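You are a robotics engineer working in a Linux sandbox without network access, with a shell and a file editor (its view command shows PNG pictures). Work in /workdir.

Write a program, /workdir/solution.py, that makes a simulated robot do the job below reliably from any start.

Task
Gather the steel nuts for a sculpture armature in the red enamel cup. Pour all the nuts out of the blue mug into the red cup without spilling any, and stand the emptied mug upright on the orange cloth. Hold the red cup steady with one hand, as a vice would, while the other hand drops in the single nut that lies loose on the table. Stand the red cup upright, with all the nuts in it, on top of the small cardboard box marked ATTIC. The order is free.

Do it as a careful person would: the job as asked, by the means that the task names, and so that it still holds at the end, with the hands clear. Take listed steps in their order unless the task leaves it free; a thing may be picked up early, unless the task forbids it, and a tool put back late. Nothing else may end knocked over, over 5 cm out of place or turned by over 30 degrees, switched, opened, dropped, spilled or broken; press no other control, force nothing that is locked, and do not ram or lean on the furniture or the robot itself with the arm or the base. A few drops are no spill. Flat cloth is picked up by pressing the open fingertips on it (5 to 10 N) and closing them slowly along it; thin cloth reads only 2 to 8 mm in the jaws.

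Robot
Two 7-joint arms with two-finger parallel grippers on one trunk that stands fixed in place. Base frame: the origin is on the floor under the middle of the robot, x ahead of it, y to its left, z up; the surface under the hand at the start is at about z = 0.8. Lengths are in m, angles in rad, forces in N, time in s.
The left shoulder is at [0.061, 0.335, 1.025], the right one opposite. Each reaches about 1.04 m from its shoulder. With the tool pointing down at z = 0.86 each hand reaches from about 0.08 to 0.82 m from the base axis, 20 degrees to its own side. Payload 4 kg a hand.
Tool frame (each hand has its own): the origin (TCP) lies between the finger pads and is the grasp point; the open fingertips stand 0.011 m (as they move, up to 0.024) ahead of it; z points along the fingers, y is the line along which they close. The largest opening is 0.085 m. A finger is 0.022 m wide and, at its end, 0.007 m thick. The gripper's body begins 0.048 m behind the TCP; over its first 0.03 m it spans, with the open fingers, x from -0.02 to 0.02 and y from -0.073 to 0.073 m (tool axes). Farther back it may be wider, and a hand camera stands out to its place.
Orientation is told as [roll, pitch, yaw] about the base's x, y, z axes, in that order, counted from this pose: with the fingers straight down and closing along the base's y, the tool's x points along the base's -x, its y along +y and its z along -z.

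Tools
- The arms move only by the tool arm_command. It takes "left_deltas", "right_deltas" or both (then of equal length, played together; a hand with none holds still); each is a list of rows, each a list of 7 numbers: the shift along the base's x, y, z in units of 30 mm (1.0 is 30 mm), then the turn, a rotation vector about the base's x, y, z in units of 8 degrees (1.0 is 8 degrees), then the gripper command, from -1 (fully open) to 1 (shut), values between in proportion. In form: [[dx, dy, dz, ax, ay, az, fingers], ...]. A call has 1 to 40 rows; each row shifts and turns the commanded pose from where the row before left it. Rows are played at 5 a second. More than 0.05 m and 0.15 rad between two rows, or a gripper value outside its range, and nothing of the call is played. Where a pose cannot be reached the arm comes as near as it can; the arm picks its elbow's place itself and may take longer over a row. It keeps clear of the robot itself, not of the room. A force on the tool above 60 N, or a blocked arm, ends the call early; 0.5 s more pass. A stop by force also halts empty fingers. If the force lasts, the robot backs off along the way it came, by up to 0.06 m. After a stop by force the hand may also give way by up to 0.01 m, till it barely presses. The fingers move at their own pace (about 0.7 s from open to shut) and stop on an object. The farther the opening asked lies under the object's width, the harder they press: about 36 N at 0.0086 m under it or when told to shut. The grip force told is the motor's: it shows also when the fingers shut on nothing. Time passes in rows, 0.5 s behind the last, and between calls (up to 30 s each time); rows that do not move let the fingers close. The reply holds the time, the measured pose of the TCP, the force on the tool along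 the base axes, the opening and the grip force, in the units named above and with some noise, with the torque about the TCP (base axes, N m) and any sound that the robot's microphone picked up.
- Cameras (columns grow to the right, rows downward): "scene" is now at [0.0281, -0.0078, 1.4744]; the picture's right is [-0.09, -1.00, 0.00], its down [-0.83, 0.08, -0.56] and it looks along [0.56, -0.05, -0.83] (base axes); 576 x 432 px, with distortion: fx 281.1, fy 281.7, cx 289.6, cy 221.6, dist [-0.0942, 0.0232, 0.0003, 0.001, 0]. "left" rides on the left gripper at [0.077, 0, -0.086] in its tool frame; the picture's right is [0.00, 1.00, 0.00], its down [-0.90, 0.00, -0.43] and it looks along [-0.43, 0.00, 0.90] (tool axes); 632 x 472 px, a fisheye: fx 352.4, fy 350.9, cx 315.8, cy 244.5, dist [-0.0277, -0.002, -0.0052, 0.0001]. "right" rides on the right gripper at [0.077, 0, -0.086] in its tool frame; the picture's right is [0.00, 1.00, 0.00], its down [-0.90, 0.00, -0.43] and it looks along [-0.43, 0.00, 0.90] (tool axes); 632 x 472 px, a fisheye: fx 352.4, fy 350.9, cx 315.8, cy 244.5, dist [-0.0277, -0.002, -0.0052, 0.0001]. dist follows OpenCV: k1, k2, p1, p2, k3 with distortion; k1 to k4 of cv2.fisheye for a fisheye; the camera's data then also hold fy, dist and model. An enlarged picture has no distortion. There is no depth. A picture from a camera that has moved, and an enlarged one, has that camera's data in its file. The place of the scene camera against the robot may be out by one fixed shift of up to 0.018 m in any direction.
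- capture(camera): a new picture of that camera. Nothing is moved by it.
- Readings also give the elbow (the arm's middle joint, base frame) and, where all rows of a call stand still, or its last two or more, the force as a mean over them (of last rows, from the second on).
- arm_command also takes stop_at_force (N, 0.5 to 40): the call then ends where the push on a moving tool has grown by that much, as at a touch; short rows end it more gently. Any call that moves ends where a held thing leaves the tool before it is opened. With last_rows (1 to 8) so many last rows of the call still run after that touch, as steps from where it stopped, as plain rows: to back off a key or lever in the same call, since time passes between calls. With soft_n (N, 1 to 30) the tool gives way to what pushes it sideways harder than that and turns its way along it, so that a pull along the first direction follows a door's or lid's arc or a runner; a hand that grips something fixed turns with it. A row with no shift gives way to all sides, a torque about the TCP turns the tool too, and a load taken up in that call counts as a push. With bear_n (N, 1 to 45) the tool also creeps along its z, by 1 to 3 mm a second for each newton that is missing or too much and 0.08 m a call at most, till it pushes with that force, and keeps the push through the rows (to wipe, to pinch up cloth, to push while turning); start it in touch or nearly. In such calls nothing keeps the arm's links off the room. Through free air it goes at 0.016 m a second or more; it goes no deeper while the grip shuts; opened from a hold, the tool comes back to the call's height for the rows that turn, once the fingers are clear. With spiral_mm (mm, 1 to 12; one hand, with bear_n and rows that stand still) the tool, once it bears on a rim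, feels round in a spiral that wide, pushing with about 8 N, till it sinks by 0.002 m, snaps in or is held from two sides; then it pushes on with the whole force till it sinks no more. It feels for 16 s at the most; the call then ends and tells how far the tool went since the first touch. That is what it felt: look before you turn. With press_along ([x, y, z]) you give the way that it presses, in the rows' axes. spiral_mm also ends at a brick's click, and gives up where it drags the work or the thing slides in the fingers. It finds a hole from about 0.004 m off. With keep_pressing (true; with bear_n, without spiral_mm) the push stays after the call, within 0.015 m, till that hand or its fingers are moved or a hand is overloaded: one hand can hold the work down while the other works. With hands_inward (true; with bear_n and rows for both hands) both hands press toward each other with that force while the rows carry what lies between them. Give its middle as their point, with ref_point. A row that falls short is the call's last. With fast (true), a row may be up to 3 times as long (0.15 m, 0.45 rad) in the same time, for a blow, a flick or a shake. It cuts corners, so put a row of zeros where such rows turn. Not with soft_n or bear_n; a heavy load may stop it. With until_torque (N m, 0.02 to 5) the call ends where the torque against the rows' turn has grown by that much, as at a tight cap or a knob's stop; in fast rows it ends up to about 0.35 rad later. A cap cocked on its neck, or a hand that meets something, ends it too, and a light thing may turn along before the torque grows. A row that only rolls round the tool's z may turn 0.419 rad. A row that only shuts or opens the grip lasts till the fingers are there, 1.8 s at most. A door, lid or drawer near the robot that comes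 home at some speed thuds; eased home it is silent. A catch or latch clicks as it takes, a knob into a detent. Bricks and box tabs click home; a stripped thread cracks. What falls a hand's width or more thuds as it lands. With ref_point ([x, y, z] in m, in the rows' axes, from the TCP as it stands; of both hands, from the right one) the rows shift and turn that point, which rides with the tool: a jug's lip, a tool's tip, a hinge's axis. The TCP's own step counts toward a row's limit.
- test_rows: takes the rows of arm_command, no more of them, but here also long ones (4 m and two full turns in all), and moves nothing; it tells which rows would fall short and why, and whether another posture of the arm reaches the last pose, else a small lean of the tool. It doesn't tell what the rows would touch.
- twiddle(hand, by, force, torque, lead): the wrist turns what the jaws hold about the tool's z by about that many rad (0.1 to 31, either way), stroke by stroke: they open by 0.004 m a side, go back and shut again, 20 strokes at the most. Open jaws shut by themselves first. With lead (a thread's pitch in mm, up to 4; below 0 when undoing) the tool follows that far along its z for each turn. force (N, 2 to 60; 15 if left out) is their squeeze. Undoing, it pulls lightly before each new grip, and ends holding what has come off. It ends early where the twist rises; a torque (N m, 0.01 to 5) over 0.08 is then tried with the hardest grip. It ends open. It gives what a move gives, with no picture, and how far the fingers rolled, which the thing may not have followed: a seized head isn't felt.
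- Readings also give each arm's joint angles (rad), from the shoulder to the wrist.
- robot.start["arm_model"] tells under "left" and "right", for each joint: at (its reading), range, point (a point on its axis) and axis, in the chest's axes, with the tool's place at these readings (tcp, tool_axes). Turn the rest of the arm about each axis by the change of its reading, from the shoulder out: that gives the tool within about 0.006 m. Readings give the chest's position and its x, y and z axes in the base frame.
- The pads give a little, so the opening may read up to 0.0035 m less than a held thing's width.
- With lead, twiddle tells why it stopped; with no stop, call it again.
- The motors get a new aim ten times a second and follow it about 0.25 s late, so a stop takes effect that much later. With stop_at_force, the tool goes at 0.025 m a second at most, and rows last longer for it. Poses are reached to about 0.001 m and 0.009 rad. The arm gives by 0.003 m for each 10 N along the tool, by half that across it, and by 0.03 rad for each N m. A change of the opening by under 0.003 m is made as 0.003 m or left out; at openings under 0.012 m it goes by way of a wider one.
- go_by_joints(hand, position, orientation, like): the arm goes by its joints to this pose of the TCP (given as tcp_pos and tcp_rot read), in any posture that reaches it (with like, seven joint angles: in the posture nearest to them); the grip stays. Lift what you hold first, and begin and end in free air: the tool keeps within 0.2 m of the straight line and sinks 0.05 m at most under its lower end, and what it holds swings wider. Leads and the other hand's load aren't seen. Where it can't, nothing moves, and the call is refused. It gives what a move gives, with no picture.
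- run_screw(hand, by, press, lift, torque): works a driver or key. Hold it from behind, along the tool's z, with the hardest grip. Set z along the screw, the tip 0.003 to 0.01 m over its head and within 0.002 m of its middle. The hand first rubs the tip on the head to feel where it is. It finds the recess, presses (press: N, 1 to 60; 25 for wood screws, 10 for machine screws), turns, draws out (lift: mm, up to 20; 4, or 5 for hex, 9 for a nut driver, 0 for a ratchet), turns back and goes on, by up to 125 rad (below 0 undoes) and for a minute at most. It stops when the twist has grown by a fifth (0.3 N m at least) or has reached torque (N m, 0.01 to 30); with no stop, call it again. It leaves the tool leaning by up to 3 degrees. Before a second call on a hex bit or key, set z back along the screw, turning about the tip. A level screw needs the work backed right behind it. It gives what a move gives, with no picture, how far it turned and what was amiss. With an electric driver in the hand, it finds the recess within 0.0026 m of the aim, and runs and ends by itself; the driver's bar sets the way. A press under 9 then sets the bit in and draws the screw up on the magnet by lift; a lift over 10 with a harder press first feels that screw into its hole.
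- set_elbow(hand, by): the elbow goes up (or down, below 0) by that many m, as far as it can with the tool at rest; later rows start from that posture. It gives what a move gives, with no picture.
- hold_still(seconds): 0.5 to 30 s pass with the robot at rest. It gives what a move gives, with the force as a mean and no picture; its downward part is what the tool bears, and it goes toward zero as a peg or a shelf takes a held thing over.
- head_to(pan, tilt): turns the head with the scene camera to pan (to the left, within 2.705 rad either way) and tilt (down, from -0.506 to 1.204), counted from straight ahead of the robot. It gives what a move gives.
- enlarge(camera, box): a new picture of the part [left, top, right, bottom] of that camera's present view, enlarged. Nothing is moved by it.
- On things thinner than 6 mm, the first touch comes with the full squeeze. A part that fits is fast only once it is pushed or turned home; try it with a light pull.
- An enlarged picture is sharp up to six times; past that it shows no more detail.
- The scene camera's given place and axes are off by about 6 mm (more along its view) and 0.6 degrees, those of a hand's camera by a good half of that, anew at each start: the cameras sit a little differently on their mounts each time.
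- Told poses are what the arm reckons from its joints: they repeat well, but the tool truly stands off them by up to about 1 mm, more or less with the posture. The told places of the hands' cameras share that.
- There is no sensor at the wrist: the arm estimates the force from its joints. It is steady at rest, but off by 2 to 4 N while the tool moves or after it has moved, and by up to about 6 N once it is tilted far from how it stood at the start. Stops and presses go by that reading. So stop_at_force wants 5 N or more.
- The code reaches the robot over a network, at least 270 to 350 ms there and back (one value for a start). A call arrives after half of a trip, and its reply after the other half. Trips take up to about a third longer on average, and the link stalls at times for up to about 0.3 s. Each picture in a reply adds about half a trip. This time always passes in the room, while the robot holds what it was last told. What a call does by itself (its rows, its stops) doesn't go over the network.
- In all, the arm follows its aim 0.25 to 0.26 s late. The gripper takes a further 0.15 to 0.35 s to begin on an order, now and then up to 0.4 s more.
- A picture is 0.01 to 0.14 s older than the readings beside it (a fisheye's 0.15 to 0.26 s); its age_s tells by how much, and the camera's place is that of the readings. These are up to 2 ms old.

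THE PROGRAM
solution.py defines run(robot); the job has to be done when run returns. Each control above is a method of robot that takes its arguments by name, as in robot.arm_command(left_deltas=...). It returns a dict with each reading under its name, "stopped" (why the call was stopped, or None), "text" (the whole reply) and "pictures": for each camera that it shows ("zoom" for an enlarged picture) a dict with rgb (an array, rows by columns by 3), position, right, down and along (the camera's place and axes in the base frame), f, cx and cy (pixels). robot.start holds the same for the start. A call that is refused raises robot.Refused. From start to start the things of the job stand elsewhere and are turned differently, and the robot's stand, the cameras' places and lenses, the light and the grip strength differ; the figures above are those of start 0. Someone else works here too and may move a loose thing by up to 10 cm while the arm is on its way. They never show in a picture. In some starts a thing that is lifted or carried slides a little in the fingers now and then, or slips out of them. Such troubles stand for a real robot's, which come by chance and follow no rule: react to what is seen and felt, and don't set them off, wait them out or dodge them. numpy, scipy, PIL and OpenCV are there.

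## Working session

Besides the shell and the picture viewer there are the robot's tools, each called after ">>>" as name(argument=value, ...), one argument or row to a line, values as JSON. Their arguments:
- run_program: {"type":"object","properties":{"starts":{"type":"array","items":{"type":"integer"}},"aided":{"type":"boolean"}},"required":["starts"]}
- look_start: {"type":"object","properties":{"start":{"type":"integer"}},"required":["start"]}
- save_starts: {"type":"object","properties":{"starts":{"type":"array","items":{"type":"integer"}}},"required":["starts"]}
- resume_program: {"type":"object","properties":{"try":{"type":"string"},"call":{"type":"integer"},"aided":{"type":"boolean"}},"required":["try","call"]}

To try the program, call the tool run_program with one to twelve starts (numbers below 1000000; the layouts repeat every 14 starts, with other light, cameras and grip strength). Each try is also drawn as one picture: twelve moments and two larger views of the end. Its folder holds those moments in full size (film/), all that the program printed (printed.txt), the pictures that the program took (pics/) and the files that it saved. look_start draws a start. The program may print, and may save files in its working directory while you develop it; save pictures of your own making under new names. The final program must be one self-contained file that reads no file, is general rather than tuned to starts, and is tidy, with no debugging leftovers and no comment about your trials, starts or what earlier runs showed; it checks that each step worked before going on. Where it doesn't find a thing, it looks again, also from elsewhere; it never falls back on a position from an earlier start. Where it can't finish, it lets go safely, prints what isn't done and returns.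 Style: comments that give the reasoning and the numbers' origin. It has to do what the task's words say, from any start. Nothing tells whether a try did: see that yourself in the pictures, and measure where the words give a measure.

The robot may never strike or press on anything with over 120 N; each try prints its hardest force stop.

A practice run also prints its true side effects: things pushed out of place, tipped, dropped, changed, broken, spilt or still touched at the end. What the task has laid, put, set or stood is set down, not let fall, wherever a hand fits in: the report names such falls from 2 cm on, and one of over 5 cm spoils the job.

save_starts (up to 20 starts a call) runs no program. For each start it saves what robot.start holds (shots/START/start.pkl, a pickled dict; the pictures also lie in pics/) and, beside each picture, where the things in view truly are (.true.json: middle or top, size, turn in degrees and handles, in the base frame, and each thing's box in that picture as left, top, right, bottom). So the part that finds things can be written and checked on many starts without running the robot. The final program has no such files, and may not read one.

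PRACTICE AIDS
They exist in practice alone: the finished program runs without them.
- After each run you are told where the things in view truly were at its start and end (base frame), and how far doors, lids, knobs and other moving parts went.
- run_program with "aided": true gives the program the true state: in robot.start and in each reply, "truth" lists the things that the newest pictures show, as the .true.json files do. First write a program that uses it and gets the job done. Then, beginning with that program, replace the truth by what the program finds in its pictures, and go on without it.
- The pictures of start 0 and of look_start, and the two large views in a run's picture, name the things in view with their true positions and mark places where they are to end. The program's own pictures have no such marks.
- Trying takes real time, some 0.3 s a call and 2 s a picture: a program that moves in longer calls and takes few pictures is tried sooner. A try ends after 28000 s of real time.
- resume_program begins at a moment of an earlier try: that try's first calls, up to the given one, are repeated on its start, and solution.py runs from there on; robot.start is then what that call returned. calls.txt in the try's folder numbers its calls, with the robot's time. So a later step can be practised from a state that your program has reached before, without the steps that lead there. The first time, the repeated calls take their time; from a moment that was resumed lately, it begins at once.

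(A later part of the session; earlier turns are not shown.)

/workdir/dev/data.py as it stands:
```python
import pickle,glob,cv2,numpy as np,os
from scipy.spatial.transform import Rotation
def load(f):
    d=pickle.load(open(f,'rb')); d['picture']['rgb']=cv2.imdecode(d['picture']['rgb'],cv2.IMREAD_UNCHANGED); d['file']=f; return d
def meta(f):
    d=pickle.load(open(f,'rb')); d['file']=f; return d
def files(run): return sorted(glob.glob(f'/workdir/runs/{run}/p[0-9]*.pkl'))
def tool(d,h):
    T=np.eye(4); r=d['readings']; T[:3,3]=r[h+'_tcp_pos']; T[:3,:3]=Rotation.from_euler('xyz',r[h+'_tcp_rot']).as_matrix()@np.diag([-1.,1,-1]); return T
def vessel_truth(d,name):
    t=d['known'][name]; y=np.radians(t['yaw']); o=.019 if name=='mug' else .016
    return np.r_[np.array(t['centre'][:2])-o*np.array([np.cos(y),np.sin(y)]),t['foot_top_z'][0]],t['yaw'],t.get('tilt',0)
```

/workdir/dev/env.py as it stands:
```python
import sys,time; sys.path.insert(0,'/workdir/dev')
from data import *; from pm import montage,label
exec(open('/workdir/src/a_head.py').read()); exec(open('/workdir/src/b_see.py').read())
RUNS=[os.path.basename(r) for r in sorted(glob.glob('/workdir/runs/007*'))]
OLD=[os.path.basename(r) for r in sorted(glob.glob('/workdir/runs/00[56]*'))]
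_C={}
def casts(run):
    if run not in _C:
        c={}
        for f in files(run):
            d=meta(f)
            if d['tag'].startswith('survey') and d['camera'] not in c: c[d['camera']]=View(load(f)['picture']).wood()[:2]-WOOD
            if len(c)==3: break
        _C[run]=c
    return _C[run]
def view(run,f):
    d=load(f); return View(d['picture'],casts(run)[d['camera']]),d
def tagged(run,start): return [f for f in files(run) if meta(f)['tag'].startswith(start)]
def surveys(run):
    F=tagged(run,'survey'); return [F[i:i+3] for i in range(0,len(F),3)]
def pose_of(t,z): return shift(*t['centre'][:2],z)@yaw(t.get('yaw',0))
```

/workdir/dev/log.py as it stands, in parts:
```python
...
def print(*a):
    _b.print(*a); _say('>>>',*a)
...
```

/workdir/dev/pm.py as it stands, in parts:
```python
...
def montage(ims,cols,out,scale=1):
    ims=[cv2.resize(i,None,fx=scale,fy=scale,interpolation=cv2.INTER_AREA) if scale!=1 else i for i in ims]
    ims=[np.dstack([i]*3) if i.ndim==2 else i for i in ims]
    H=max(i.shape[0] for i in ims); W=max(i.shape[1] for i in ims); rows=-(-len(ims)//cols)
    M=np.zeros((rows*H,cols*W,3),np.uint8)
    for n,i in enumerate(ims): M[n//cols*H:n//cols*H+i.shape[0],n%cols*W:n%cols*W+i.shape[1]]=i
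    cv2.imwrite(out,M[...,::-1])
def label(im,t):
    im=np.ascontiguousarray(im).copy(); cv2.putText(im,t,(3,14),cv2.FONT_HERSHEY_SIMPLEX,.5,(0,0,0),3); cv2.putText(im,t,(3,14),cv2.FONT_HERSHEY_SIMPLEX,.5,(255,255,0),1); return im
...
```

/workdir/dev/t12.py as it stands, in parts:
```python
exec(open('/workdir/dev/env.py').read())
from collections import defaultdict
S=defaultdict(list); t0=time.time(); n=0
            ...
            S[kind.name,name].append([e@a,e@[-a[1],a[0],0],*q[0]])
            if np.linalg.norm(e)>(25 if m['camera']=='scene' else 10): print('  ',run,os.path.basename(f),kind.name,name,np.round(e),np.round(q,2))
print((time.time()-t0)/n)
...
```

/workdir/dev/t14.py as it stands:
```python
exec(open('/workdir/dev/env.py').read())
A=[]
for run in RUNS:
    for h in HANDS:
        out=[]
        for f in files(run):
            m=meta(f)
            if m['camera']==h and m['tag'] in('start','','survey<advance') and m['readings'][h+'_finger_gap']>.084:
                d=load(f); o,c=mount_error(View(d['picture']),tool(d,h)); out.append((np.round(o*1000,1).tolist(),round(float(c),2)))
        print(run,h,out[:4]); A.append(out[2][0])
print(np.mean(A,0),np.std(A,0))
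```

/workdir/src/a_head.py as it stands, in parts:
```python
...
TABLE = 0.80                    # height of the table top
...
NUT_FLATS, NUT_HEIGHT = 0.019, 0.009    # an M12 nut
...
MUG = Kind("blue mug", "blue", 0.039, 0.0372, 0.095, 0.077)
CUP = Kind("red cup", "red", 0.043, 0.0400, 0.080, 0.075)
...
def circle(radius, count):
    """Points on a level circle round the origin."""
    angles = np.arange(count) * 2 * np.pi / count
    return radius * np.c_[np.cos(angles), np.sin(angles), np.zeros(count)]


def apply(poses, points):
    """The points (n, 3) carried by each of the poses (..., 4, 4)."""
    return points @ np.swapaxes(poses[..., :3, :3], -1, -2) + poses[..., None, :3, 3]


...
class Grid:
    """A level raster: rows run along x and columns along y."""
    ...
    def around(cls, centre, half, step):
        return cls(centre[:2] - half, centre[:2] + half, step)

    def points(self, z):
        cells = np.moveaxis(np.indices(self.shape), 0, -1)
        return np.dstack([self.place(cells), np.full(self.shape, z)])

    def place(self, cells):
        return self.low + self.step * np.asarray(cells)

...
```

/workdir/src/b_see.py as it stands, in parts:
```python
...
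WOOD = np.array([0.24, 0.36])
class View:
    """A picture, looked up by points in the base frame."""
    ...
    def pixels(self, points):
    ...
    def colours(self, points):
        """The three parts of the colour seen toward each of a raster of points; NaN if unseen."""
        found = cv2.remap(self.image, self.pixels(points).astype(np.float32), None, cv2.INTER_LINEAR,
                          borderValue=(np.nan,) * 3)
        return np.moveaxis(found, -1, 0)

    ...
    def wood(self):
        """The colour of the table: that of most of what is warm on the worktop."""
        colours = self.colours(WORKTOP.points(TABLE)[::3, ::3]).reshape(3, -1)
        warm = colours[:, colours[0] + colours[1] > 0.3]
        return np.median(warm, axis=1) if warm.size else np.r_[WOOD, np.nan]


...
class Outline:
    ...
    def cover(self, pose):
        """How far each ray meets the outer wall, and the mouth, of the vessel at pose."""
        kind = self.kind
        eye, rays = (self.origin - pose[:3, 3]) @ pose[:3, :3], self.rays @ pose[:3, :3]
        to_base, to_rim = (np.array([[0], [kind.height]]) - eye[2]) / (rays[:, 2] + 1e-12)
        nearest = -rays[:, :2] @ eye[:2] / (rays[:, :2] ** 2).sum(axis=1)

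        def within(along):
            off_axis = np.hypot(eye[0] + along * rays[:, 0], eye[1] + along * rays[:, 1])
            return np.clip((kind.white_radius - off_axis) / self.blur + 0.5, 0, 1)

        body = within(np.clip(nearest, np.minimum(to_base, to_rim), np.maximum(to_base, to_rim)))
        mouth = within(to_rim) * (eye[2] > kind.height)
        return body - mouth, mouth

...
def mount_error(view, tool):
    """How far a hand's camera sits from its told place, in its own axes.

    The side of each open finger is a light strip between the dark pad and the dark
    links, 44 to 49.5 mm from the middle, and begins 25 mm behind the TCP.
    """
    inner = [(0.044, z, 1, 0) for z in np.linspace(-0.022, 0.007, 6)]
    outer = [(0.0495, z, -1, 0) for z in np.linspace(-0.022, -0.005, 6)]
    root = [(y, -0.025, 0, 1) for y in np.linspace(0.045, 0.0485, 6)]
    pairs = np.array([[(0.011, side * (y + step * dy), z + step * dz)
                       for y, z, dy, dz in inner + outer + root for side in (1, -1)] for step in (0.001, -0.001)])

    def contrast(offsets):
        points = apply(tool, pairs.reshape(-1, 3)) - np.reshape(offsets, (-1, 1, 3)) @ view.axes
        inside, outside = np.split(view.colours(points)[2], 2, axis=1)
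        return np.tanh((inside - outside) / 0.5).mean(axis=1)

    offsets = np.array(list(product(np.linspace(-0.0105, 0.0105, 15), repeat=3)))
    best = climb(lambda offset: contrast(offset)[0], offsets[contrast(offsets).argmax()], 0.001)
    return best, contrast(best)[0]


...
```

```bash
cd /workdir; python3 - <<'E'
s=open('dev/env.py').read()
s=s.replace("""c[d['camera']]=View(load(f)['picture']).wood()[:2]-WOOD""","""
                d=load(f); v=View(d['picture']); h=d['camera']
                c[h]=(v.wood()[:2]-WOOD,(0,0,0) if h=='scene' else mount_error(v,tool(d,h))[0])""")
s=s.replace("View(d['picture'],casts(run)[d['camera']])","View(d['picture'],*casts(run)[d['camera']])")
open('dev/env.py','w').write(s)
s=open('dev/t12.py').read()
s=s.replace("if np.linalg.norm(e)>(25 if m['camera']=='scene' else 10)","if np.linalg.norm(e)>(45 if m['camera']=='scene' else 17)")
open('dev/t12.py','w').write(s)
E
export OMP_NUM_THREADS=1; time python3 dev/t12.py
```

```text
   007_start15 p080_left.pkl blue mug survey left [ 11. -14.   0.] [[0.76 0.81]]
   007_start16 p032_left.pkl blue mug survey left [  6. -20.   0.] [[0.65 0.73]]
   007_start16 p052_left.pkl blue mug survey left [  7. -18.   0.] [[0.65 0.73]]
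   007_start16 p070_left.pkl blue mug survey left [  6. -18.   0.] [[0.65 0.73]]
   007_start24 p070_left.pkl blue mug survey left [  8. -15.   0.] [[0.17 0.39]]
   007_start26 p052_left.pkl blue mug survey left [  1. -18.   0.] [[0.76 0.82]]
   007_start26 p070_left.pkl blue mug survey left [  1. -19.   0.] [[0.77 0.82]]
0.0760629026195671
('blue mug', 'clamp<take<') 12 mean [ 2.9 -0.2] sd [0.5 0.6] max [3.6 1.2] share min [-0.41  0.77] med [-0.13  0.86]
('blue mug', 'reach0') 12 mean [4.3 0.2] sd [0.7 1.1] max [5.5 3.6] share min [-0.56  0.46] med [-0.44  0.53]
('blue mug', 'reach1') 12 mean [ 3.6 -0. ] sd [0.5 0.9] max [4.3 2.5] share min [-0.29  0.52] med [0.53 0.73]
('blue mug', 'reach2') 12 mean [ 3.1 -0.2] sd [0.5 0.7] max [3.7 1.7] share min [-0.52  0.52] med [-0.39  0.56]
('blue mug', 'reach3') 12 mean [ 2.6 -0.3] sd [0.4 0.5] max [3.1 1. ] share min [-0.42  0.8 ] med [-0.14  0.86]
('blue mug', 'survey left') 49 mean [9.5 1.4] sd [5.9 2.4] max [21.1  5.8] share min [0.01 0.26] med [0.7  0.77]
('blue mug', 'survey right') 49 mean [6.2 0.9] sd [1.9 2.2] max [10.6  8.5] share min [0.55 0.73] med [0.66 0.77]
('blue mug', 'survey scene') 49 mean [9.7 3.6] sd [13.1  7.1] max [36.2 15.3] share min [0.45 0.73] med [0.61 0.76]
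('red cup', 'clamp<drop_') 12 mean [ 1.2 -0.6] sd [2.  2.1] max [5.5 3.4] share min [0.64 0.62] med [0.76 0.75]
('red cup', 'clamp<take<') 12 mean [-1.4  0.1] sd [3.1 2.1] max [6.2 4. ] share min [0.6  0.58] med [0.68 0.62]
('red cup', 'hold0') 12 mean [-4.8  0.1] sd [2.2 2.4] max [7.7 4.8] share min [0.26 0.48] med [0.48 0.61]
('red cup', 'hold1') 12 mean [-5.3 -0.7] sd [3.6 2.3] max [11.4  4.8] share min [0.61 0.66] med [0.7  0.74]
('red cup', 'hold2') 12 mean [-4.4 -0.7] sd [3.4 2.3] max [10.4  4.8] share min [0.58 0.63] med [0.68 0.7 ]
('red cup', 'hold3') 12 mean [ 1.1 -0.5] sd [2.2 2.2] max [5.2 3.7] share min [0.66 0.65] med [0.76 0.75]
('red cup', 'survey left') 49 mean [0.5 2. ] sd [3.7 2.6] max [9.8 6.6] share min [0.32 0.44] med [0.63 0.74]
('red cup', 'survey right') 49 mean [2.1 0.7] sd [3.8 3.2] max [10.8 10.9] share min [-0.24  0.18] med [0.7 0.8]
('red cup', 'survey scene') 49 mean [2.6 2.9] sd [10.8  8.8] max [31.6 18. ] share min [-0.13  0.52] med [0.37 0.68]
('red cup', 'take0') 12 mean [-3.2  0.1] sd [2.4 2.9] max [7.7 6.1] share min [0.27 0.51] med [0.48 0.63]
('red cup', 'take1') 12 mean [-3.8 -0.3] sd [2.3 2.3] max [8.4 4.6] share min [0.58 0.53] med [0.65 0.72]
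('red cup', 'take2') 12 mean [-4.  -0.3] sd [2.4 2.4] max [8.6 5. ] share min [0.59 0.6 ] med [0.64 0.69]
('red cup', 'take3') 12 mean [-1.1  0. ] sd [3.1 2.4] max [6.9 4. ] share min [0.59 0.52] med [0.67 0.58]
real	0m37.136s
user	0m34.082s
sys	0m2.800s
```

```bash
cd /workdir; sed -i 's/(0.044, z, 1, 0)/(0.045, z, 1, 0)/; s/(0.0495, z, -1, 0)/(0.0505, z, -1, 0)/; s/np.linspace(0.045, 0.0485, 6)/np.linspace(0.046, 0.0495, 6)/; s/44 to 49.5 mm/45 to 50.5 mm/' src/b_see.py; export OMP_NUM_THREADS=1; python3 dev/t14.py | tail -1; cat > dev/t15.py <<'E'
exec(open('/workdir/dev/env.py').read())
ims=[]
for run,n,kind in [(RUNS[0],42,CUP),(RUNS[0],44,CUP),(RUNS[0],56,CUP),(RUNS[0],18,CUP),(RUNS[0],10,MUG),(RUNS[0],12,MUG)]:
    v,d=view(run,files(run)[n-1]); im=d['picture']['rgb']
    im=(255*(im/255.)**.6).astype(np.uint8)
    foot=vessel_truth(d,'mug' if kind is MUG else 'enamel mug')[0]
    c=v.pixels(foot+[0,0,.04]).astype(int); x0,y0=np.clip(c-170,0,[632-340,472-340])
    im=cv2.resize(im[y0:y0+340,x0:x0+340],None,fx=2,fy=2,interpolation=cv2.INTER_CUBIC)
    for r,z,col in [(kind.white_radius,0,(0,255,0)),(kind.white_radius,kind.height,(0,255,0)),(kind.radius,kind.height,(0,255,255))]:
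        for p in (v.pixels(foot+circle(r,60)+[0,0,z])-[x0,y0]+.5)*2-.5: cv2.circle(im,tuple(np.round(p).astype(int)),1,col,-1)
    ims.append(im)
montage(ims,3,'/workdir/dev/m.png',.8)
E
python3 dev/t15.py
```

```text
[ 0.875      -1.22083333  1.47083333] [2.17796732 2.44522991 4.35951824]
```

View /workdir/dev/m.png

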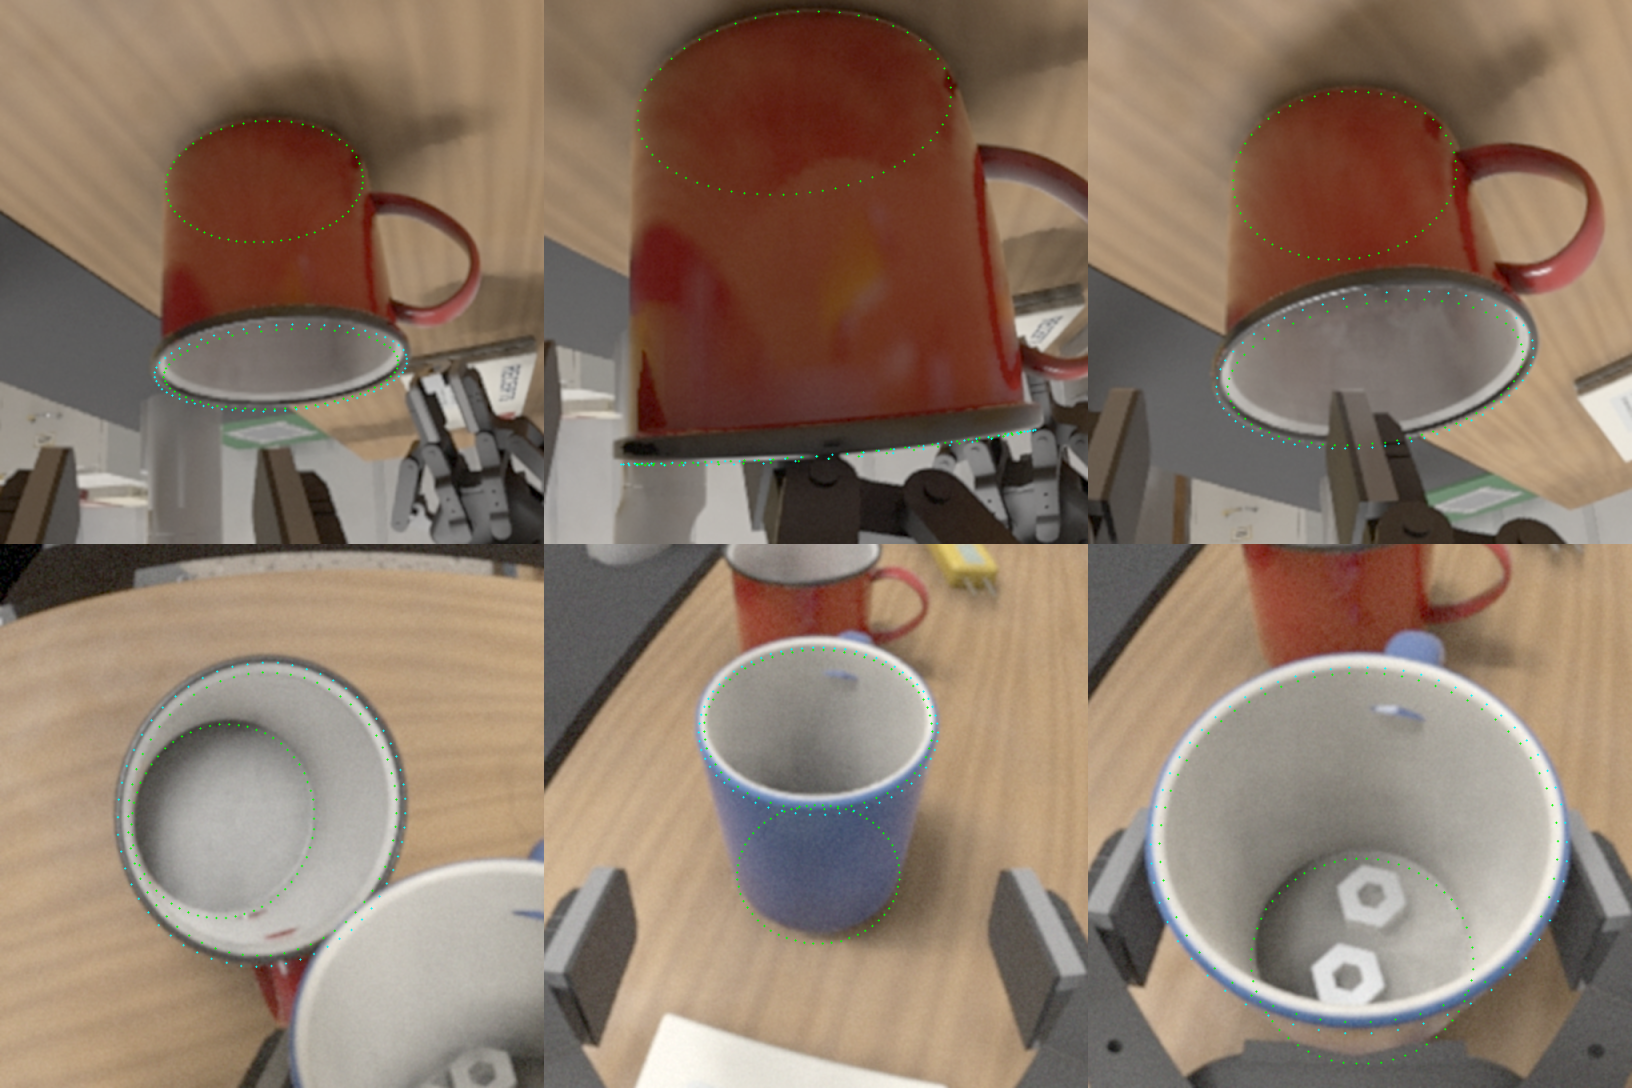

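```bash
cd /workdir; sed -i 's/kind.white_radius - off_axis/kind.radius - off_axis/; s/np.array(\[\[0\], \[kind.height\]\])/np.array([[BASE], [kind.height]])/' src/b_see.py; python3 - <<'E'
s=open('dev/t12.py').read()
s=s.replace("from collections","BASE=float(sys.argv[1])\nfrom collections").replace("else 17)","else 25)")
open('dev/t12.py','w').write(s)
E
export OMP_NUM_THREADS=1; (python3 dev/t12.py 0.0 > /tmp/a.txt &  python3 dev/t12.py 0.008 > /tmp/b.txt; wait); cat /tmp/a.txt /tmp/b.txt
```

```text
   007_start16 p032_left.pkl blue mug survey left [  7. -24.   0.] [[0.6 0.7]]
0.08462900702963398
('blue mug', 'clamp<take<') 12 mean [ 3.9 -0.3] sd [0.8 0.6] max [6.  1.5] share min [-0.39  0.77] med [-0.13  0.84]
('blue mug', 'reach0') 12 mean [5.8 0.3] sd [0.8 1.2] max [7.  3.6] share min [-0.56  0.46] med [-0.45  0.51]
('blue mug', 'reach1') 12 mean [ 6.1 -0.1] sd [0.9 0.9] max [8.3 2.6] share min [-0.29  0.5 ] med [0.51 0.71]
('blue mug', 'reach2') 12 mean [ 4.9 -0.2] sd [0.8 0.7] max [7.1 1.7] share min [-0.54  0.51] med [-0.39  0.55]
('blue mug', 'reach3') 12 mean [ 3.6 -0.3] sd [0.8 0.5] max [5.7 1.2] share min [-0.41  0.79] med [-0.08  0.84]
('blue mug', 'survey left') 49 mean [13.1  1.6] sd [5.9 2.5] max [25.  6.] share min [-0.01  0.24] med [0.65 0.73]
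('blue mug', 'survey right') 49 mean [9.  0.6] sd [1.9 2.3] max [13.7  9. ] share min [0.5  0.69] med [0.61 0.72]
('blue mug', 'survey scene') 49 mean [10.7  3.9] sd [13.1  7. ] max [37.2 15.3] share min [0.42 0.67] med [0.55 0.71]
('red cup', 'clamp<drop_') 12 mean [ 4.1 -0.2] sd [2.  2.4] max [8.8 4.1] share min [0.61 0.6 ] med [0.72 0.72]
('red cup', 'clamp<take<') 12 mean [1.4 0.9] sd [3.2 2.7] max [7.  5.3] share min [0.57 0.55] med [0.64 0.59]
('red cup', 'hold0') 12 mean [-4.3 -0.3] sd [2.2 2.4] max [7.2 4.2] share min [0.21 0.44] med [0.42 0.57]
('red cup', 'hold1') 12 mean [-3.2 -0.4] sd [3.4 3. ] max [8.9 5.7] share min [0.54 0.6 ] med [0.63 0.68]
('red cup', 'hold2') 12 mean [-2.  -0.2] sd [3.5 3.3] max [7.6 6.7] share min [0.54 0.59] med [0.62 0.64]
('red cup', 'hold3') 12 mean [4.1 0. ] sd [2.4 2.6] max [9.  4.5] share min [0.63 0.62] med [0.73 0.72]
('red cup', 'survey left') 49 mean [3.8 1.2] sd [3.9 2.6] max [14.7  5.9] share min [0.24 0.43] med [0.55 0.69]
('red cup', 'survey right') 49 mean [6.9 0.5] sd [4.4 3.3] max [17.3  9.5] share min [-0.27  0.16] med [0.62 0.73]
('red cup', 'survey scene') 49 mean [5.2 3. ] sd [11.1  8.4] max [35.6 17.4] share min [-0.18  0.52] med [0.29 0.64]
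('red cup', 'take0') 12 mean [-2.6  0.1] sd [2.2 2.4] max [6.8 5.3] share min [0.22 0.49] med [0.4  0.58]
('red cup', 'take1') 12 mean [-2.  -0.3] sd [2.3 3. ] max [6.  6.4] share min [0.51 0.47] med [0.57 0.66]
('red cup', 'take2') 12 mean [-1.6 -0.1] sd [2.6 3.3] max [6.7 6.6] share min [0.53 0.55] med [0.59 0.63]
('red cup', 'take3') 12 mean [1.6 0.6] sd [3.3 3.2] max [7.  5.9] share min [0.55 0.47] med [0.63 0.55]
0.0856508771075478
('blue mug', 'clamp<take<') 12 mean [ 3.9 -0.3] sd [0.8 0.7] max [6.  1.5] share min [-0.38  0.77] med [-0.11  0.84]
('blue mug', 'reach0') 12 mean [5.8 0.3] sd [0.8 1.2] max [7.1 3.8] share min [-0.53  0.48] med [-0.42  0.53]
('blue mug', 'reach1') 12 mean [ 6.  -0.1] sd [0.9 0.9] max [8.2 2.5] share min [-0.27  0.52] med [0.56 0.73]
('blue mug', 'reach2') 12 mean [ 5.  -0.2] sd [0.8 0.7] max [7.1 2. ] share min [-0.52  0.53] med [-0.38  0.56]
('blue mug', 'reach3') 12 mean [ 3.6 -0.2] sd [0.8 0.5] max [5.7 1.2] share min [-0.39  0.8 ] med [-0.07  0.84]
('blue mug', 'survey left') 49 mean [11.1  1.6] sd [5.6 2.4] max [22.   5.7] share min [0.07 0.3 ] med [0.73 0.78]
('blue mug', 'survey right') 49 mean [7.6 0.7] sd [1.8 2.3] max [11.8  9.1] share min [0.58 0.73] med [0.68 0.77]
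('blue mug', 'survey scene') 49 mean [9.  3.7] sd [12.9  7. ] max [35.2 15.2] share min [0.47 0.72] med [0.62 0.76]
('red cup', 'clamp<drop_') 12 mean [-2.3 -0.3] sd [3.2 3.4] max [6.9 6.6] share min [0.54 0.53] med [0.65 0.65]
('red cup', 'clamp<take<') 12 mean [-2.   0.8] sd [2.  2.8] max [5.6 5.8] share min [0.6  0.55] med [0.67 0.6 ]
('red cup', 'hold0') 12 mean [-4.3 -0.4] sd [2.2 2.6] max [7.1 4.3] share min [0.23 0.45] med [0.46 0.59]
('red cup', 'hold1') 12 mean [-5.4 -0.4] sd [2.9 3. ] max [10.4  6. ] share min [0.6  0.65] med [0.69 0.72]
('red cup', 'hold2') 12 mean [-5.2 -0.2] sd [2.8 3.3] max [9.5 6.6] share min [0.57 0.62] med [0.66 0.68]
('red cup', 'hold3') 12 mean [-1.7  0.5] sd [3.4 3.5] max [6.3 6. ] share min [0.58 0.57] med [0.67 0.66]
('red cup', 'survey left') 49 mean [2.1 1.2] sd [3.2 2.3] max [10.6  5.6] share min [0.29 0.44] med [0.66 0.75]
('red cup', 'survey right') 49 mean [3.5 0.1] sd [3.  3.1] max [9.4 9. ] share min [-0.19  0.23] med [0.75 0.82]
('red cup', 'survey scene') 49 mean [4.1 3. ] sd [10.8  8.5] max [31.9 17.3] share min [-0.11  0.56] med [0.4  0.69]
('red cup', 'take0') 12 mean [-2.8  0. ] sd [2.1 2.4] max [6.9 5.2] share min [0.28 0.51] med [0.48 0.61]
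('red cup', 'take1') 12 mean [-3.3 -0.2] sd [2.1 2.8] max [7.3 6.2] share min [0.58 0.49] med [0.63 0.7 ]
('red cup', 'take2') 12 mean [-3.3 -0.1] sd [2.1 3.3] max [7.6 7.3] share min [0.59 0.57] med [0.64 0.66]
('red cup', 'take3') 12 mean [-2.1  0.5] sd [2.5 3.4] max [6.8 6.6] share min [0.58 0.49] med [0.65 0.55]
```

```bash
cd /workdir; cat > dev/t16.py <<'E'
exec(open('/workdir/dev/env.py').read())
ims=[]
def nuts_of(d): return [np.array(t['centre']) for t in d['truth'] if t['name']=='steel nut' and all(np.linalg.norm(np.array(t['centre'][:2])-vessel_truth(d,n)[0][:2])>.045 for n in('mug','enamel mug'))]
for run in RUNS:
    F=surveys(run)[1][:]+tagged(run,'corrected<reach<take_nut')[:4]
    N=[n for f in F for n in nuts_of(meta(f))]
    for f in F:
        v,d=view(run,f); n=(nuts_of(d) or N)[0]
        P=Grid.around(n,.04,.001).points(.809); px=v.pixels(P).astype(np.float32)
        ims.append(cv2.remap(d['picture']['rgb'],px,None,cv2.INTER_LINEAR))
        r,y,l=v.colours(P); ims.append(np.clip(np.nan_to_num(r+y)*300+30,0,255).astype(np.uint8))
    ims+=[ims[-1]*0]*(-len(ims)%14)
montage(ims,14,'/workdir/dev/m.png',1.3)
E
python3 dev/t16.py
```

```text
(no output)
```

View /workdir/dev/m.png

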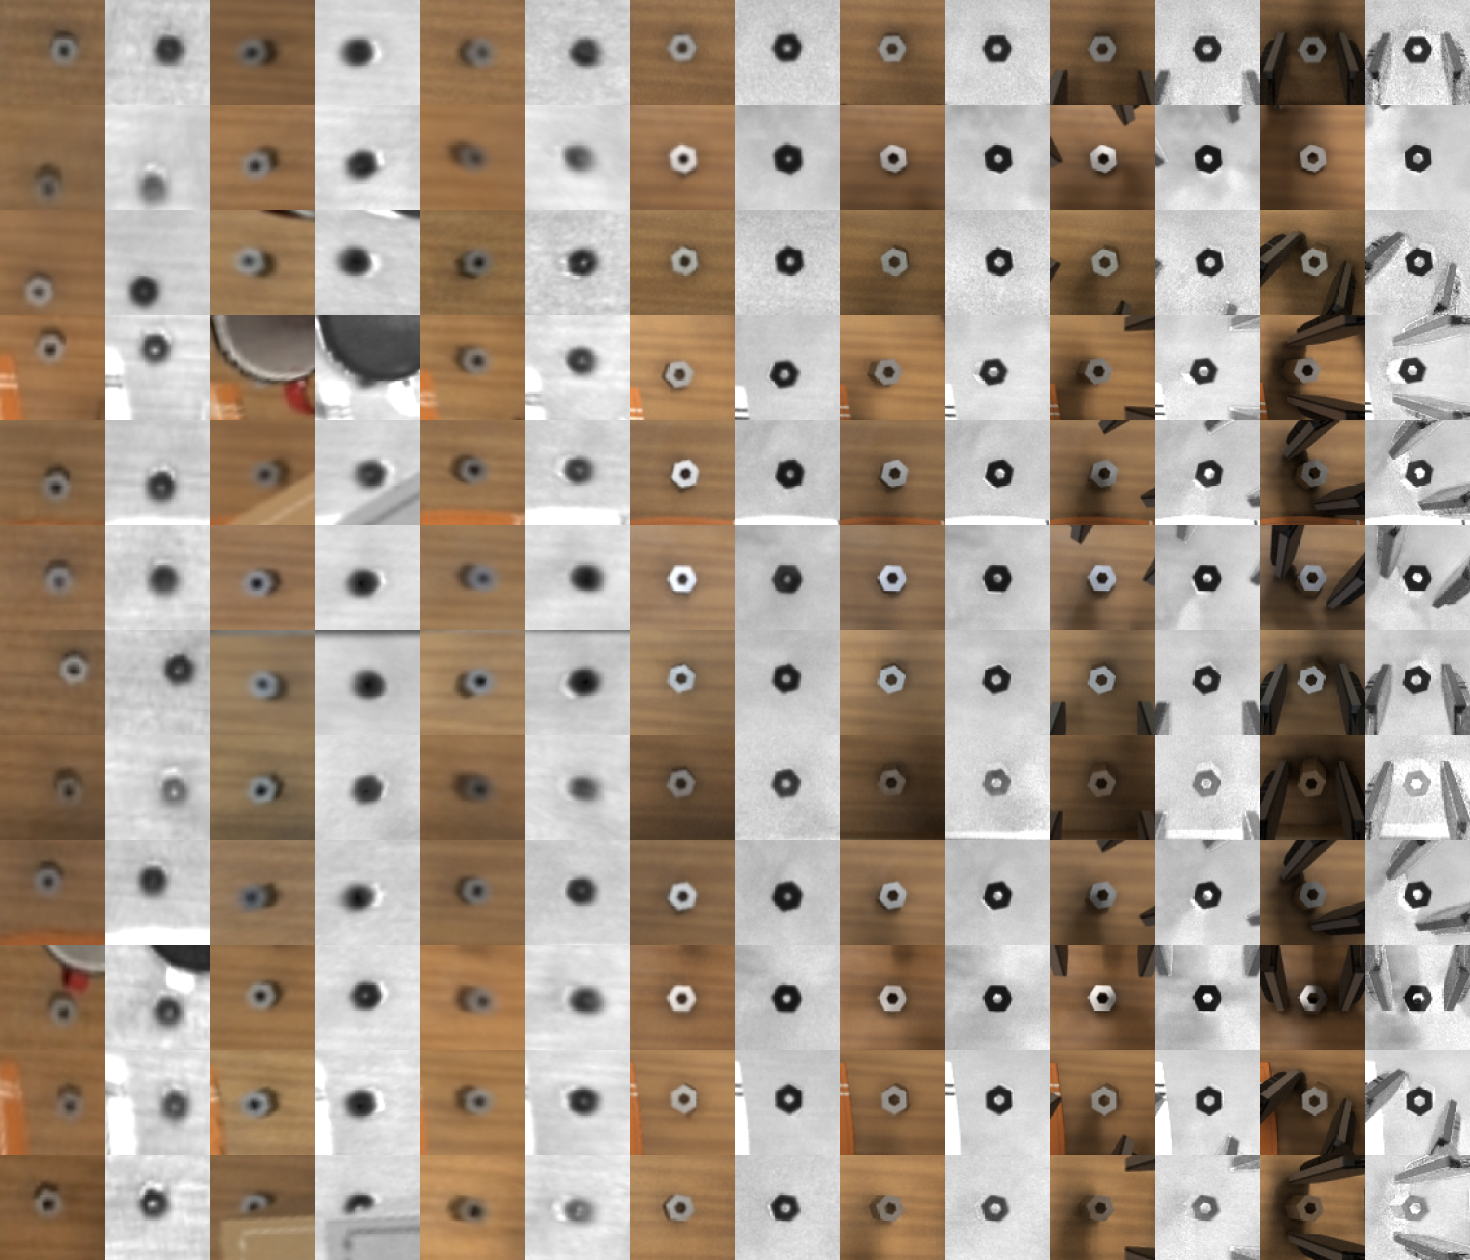

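```bash
cd /workdir; cat >> src/b_see.py <<'E'


def steel_spots(view, grid):
    """How much greyer each nut-sized spot is than nearly all of a ring round it.

    Steel reads 0.2 to 0.6 less warm than the wood. Only the nut's top face shows
    it; the sides mirror the table. Yellow plastic is no ground for a nut.
    """
    redness, yellowness, light = view.colours(grid.points(TABLE + NUT_HEIGHT))
    warmth = redness + yellowness
    spot = ndimage.gaussian_filter(np.nan_to_num(warmth, nan=1), 0.005 / grid.step)
    ground = ndimage.gaussian_filter(np.where(yellowness - redness < 0.3, warmth, 0), 0.0015 / grid.step)
    ring = [np.roll(ground, cells, axis=(0, 1)) for cells in np.round(circle(0.016 / grid.step, 16)[:, :2]).astype(int)]
    return np.minimum(np.sort(ring, axis=0)[2], 0.7) - spot


def peaks(grid, scores, least):
    tops = (scores > least) & (scores == ndimage.maximum_filter(scores, int(0.025 / grid.step)))
    return sorted(((scores[tuple(cell)], grid.place(cell)) for cell in np.argwhere(tops)), key=lambda peak: -peak[0])
E
cat > dev/t17.py <<'E'
exec(open('/workdir/dev/env.py').read())
from collections import defaultdict
S=defaultdict(list)
def nuts_of(d): return [np.array(t['centre']) for t in d['truth'] if t['name']=='steel nut' and all(np.linalg.norm(np.array(t['centre'][:2])-vessel_truth(d,n)[0][:2])>.045 for n in('mug','enamel mug'))]
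G=Grid((0.12, -0.62), (1.02, 0.66), 0.002); ims=[]
for run in RUNS:
    F=surveys(run)[1][:]+files(run)[3:5]+tagged(run,'corrected<reach<take_nut')[:4]
    N=[n for f in F for n in nuts_of(meta(f))]; row=[]
    for k,f in enumerate(F):
        v,d=view(run,f); n=(nuts_of(d) or N)[0]
        g=G if k<5 else Grid.around(n,.05,.001)
        P=peaks(g,steel_spots(v,g),.06)
        hit=[(s,p) for s,p in P if np.linalg.norm(p-n[:2])<.025]; miss=[(s,p) for s,p in P if np.linalg.norm(p-n[:2])>=.025]
        row.append(f"{hit[0][0] if hit else 0:.2f}/{len(miss)}:{miss[0][0] if miss else 0:.2f}")
        for s,p in miss:
            if s>.1: ims.append(label(cv2.remap(d['picture']['rgb'],v.pixels(Grid.around(p,.05,.001).points(.809)).astype(np.float32),None,cv2.INTER_LINEAR),f'{k} {s:.2f}'))
        if hit:
            a=n-v.origin; a[2]=0; a/=np.linalg.norm(a); e=np.r_[hit[0][1]-n[:2],0]*1000
            S[k].append([e@a,e@[-a[1],a[0],0]])
    print(run,*row)
for k in sorted(S): A=np.array(S[k]); print(k,len(A),np.round(A.mean(0),1),np.round(A.std(0),1),np.round(abs(A).max(0),1))
print(len(ims)); montage(ims[:180],15,'/workdir/dev/m.png')
E
export OMP_NUM_THREADS=1; time python3 dev/t17.py
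```

```text
007_start14 0.36/25:0.20 0.42/27:0.26 0.39/20:0.44 0.45/22:0.37 0.43/18:0.24 0.43/0:0.00 0.37/2:0.32 0.35/3:0.12 0.33/2:0.16
007_start15 0.25/18:0.14 0.43/23:0.27 0.31/13:0.32 0.40/15:0.41 0.40/28:0.26 0.45/0:0.00 0.40/0:0.00 0.33/2:0.28 0.34/2:0.20
007_start16 0.39/19:0.17 0.42/23:0.20 0.39/42:0.48 0.43/27:0.31 0.00/23:0.27 0.42/0:0.00 0.38/0:0.00 0.35/2:0.33 0.32/4:0.10
007_start17 0.33/35:0.20 0.00/34:0.22 0.41/21:0.32 0.40/18:0.23 0.35/27:0.28 0.39/1:0.12 0.39/0:0.00 0.39/2:0.10 0.35/4:0.12
007_start18 0.36/30:0.18 0.38/16:0.34 0.36/18:0.43 0.38/34:0.28 0.42/18:0.36 0.43/0:0.00 0.35/0:0.00 0.28/2:0.26 0.25/3:0.17
007_start19 0.36/24:0.18 0.45/27:0.20 0.42/19:0.38 0.39/19:0.22 0.27/21:0.24 0.39/0:0.00 0.40/0:0.00 0.35/2:0.25 0.28/4:0.22
007_start21 0.33/30:0.17 0.41/22:0.31 0.42/21:0.49 0.31/21:0.34 0.00/20:0.23 0.39/0:0.00 0.34/2:0.34 0.31/2:0.14 0.29/1:0.11
007_start22 0.19/31:0.17 0.41/25:0.33 0.30/21:0.47 0.33/26:0.37 0.36/25:0.21 0.35/0:0.00 0.21/0:0.00 0.19/2:0.15 0.00/4:0.13
007_start24 0.37/36:0.19 0.39/29:0.33 0.41/16:0.30 0.39/26:0.20 0.40/20:0.27 0.42/0:0.00 0.35/0:0.00 0.29/2:0.25 0.29/4:0.18
007_start25 0.33/37:0.19 0.44/24:0.34 0.38/20:0.39 0.38/22:0.35 0.41/23:0.25 0.39/0:0.00 0.36/2:0.18 0.29/2:0.07 0.31/2:0.06
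007_start26 0.31/38:0.16 0.45/26:0.25 0.44/26:0.47 0.38/35:0.35 0.28/27:0.28 0.38/0:0.00 0.36/0:0.00 0.35/2:0.31 0.34/3:0.12
007_start27 0.33/26:0.21 0.25/29:0.23 0.26/27:0.26 0.35/24:0.39 0.44/24:0.50 0.35/0:0.00 0.27/0:0.00 0.23/3:0.09 0.11/4:0.13
0 12 [3.6 3.3] [12.1  7.3] [23.4 15.9]
1 11 [4.6 0.3] [4.  3.1] [9.8 8.1]
2 12 [3.8 1.1] [2. 2.] [6.3 6. ]
3 12 [0.7 0.3] [1.5 2.4] [4.  5.7]
4 10 [-1.2  1.8] [2.3 2. ] [3.5 4.7]
5 12 [-2.8 -0.8] [1.5 1.6] [5.  4.9]
6 12 [-2.4 -0.5] [2.1 1.6] [6. 4.]
7 12 [-1.3 -0.2] [2.3 2.2] [4.  4.1]
8 11 [1.1 0.1] [1.7 2.3] [4.5 5.1]
867
real	0m18.441s
user	0m15.551s
sys	0m2.674s
```

View /workdir/dev/m.png

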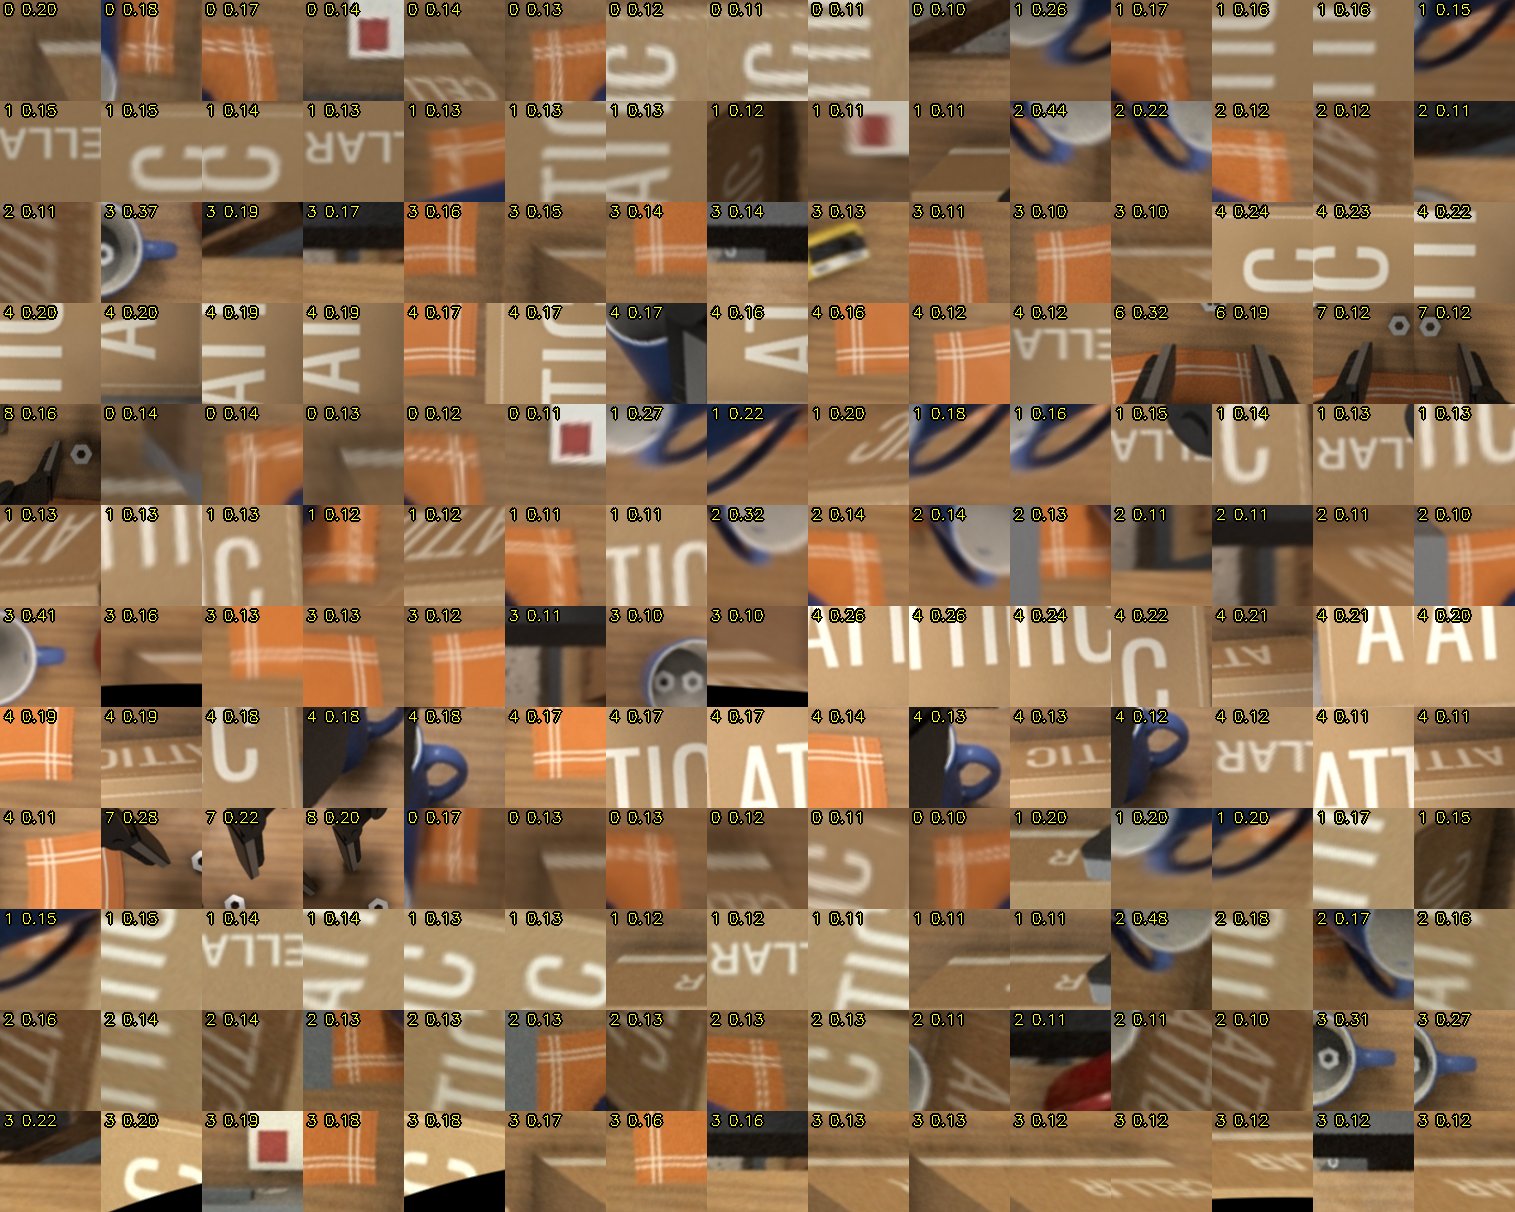

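```bash
cd /workdir; cat > dev/t18.py <<'E'
exec(open('/workdir/dev/env.py').read())
ims=[]
G=Grid((0.0,-0.9),(1.1,0.9),0.005)
for run in RUNS[:12]:
    V=[view(run,f)[0] for f in surveys(run)[0]]
    W=[]
    for v in V:
        r,y,l=v.colours(G.points(TABLE)); W.append(np.where(np.isnan(r),.3,np.hypot(r-WOOD[0],y-WOOD[1])<.12))
    ims.append((np.dstack(W)*255).astype(np.uint8)[::-1,::-1])
montage(ims,4,'/workdir/dev/m.png',1.1)
E
python3 dev/t18.py
```

```text
(no output)
```

View /workdir/dev/m.png

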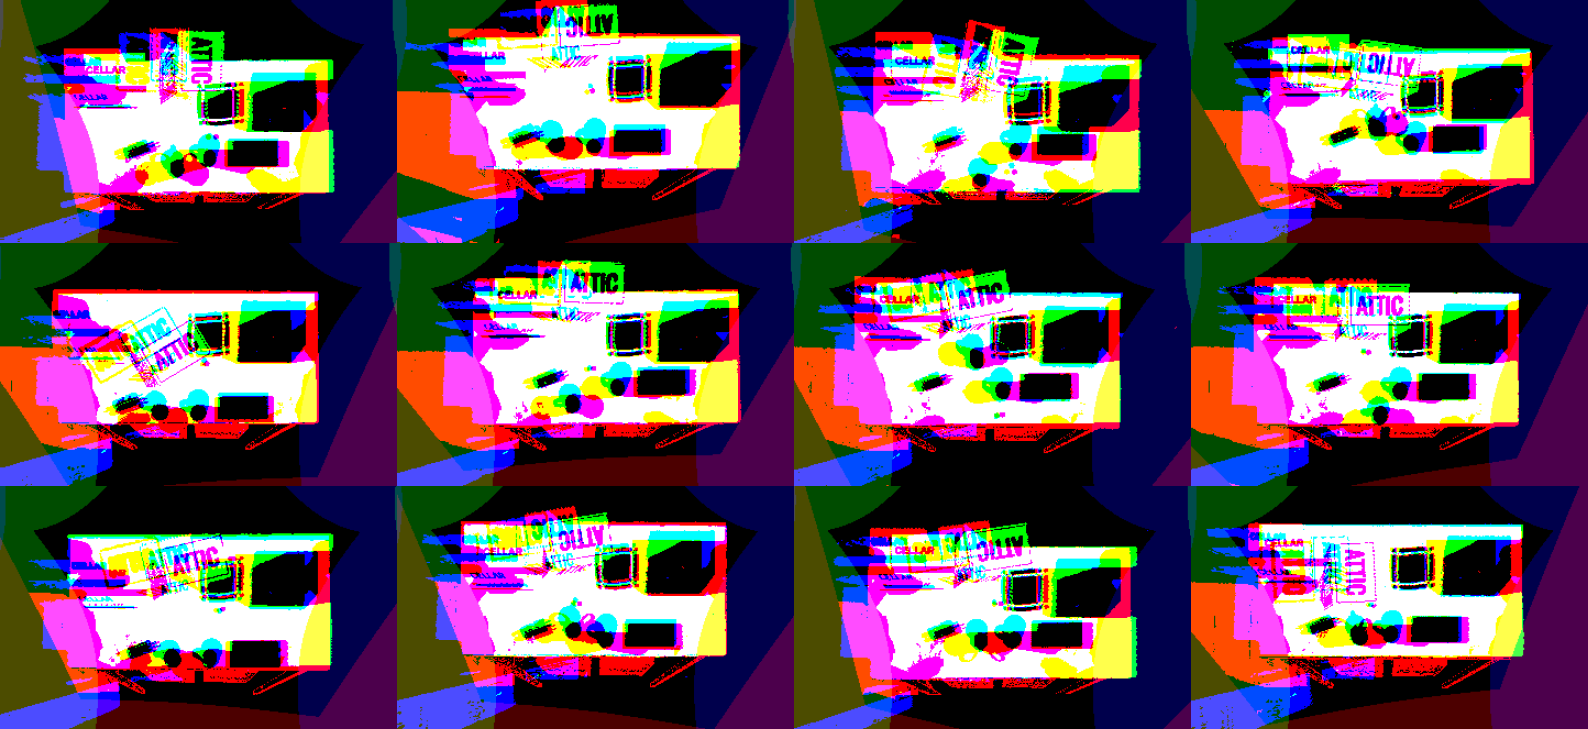

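```bash
cd /workdir; cat > dev/t19.py <<'E'
exec(open('/workdir/dev/env.py').read())
ims=[]
for name in('ATTIC','CELLAR'):
  for k in (4,6):
    acc=[]
    for run in RUNS:
        v,d=view(run,files(run)[k]); K=meta(surveys(run)[0][2])['known']
        L=Grid((-.1,-.13),(.1,.13),.0005).points(0)[...,[1,0,2]]*[1,-1,1]
        P=apply(pose_of(K[name],.9),L)
        acc.append(cv2.remap(d['picture']['rgb'],v.pixels(P).astype(np.float32),None,cv2.INTER_LINEAR))
    im=np.median(acc,axis=0).astype(np.uint8)
    for g in range(0,520,40): im[:8,g+20]=255,0,0
    for g in range(0,401,40): im[g,:8]=255,0,0
    ims.append(im)
# wall sweep
for run in RUNS[:1]:
    pass
montage(ims,2,'/workdir/dev/m.png',1.2)
E
python3 dev/t19.py
```

```text
(no output)
```

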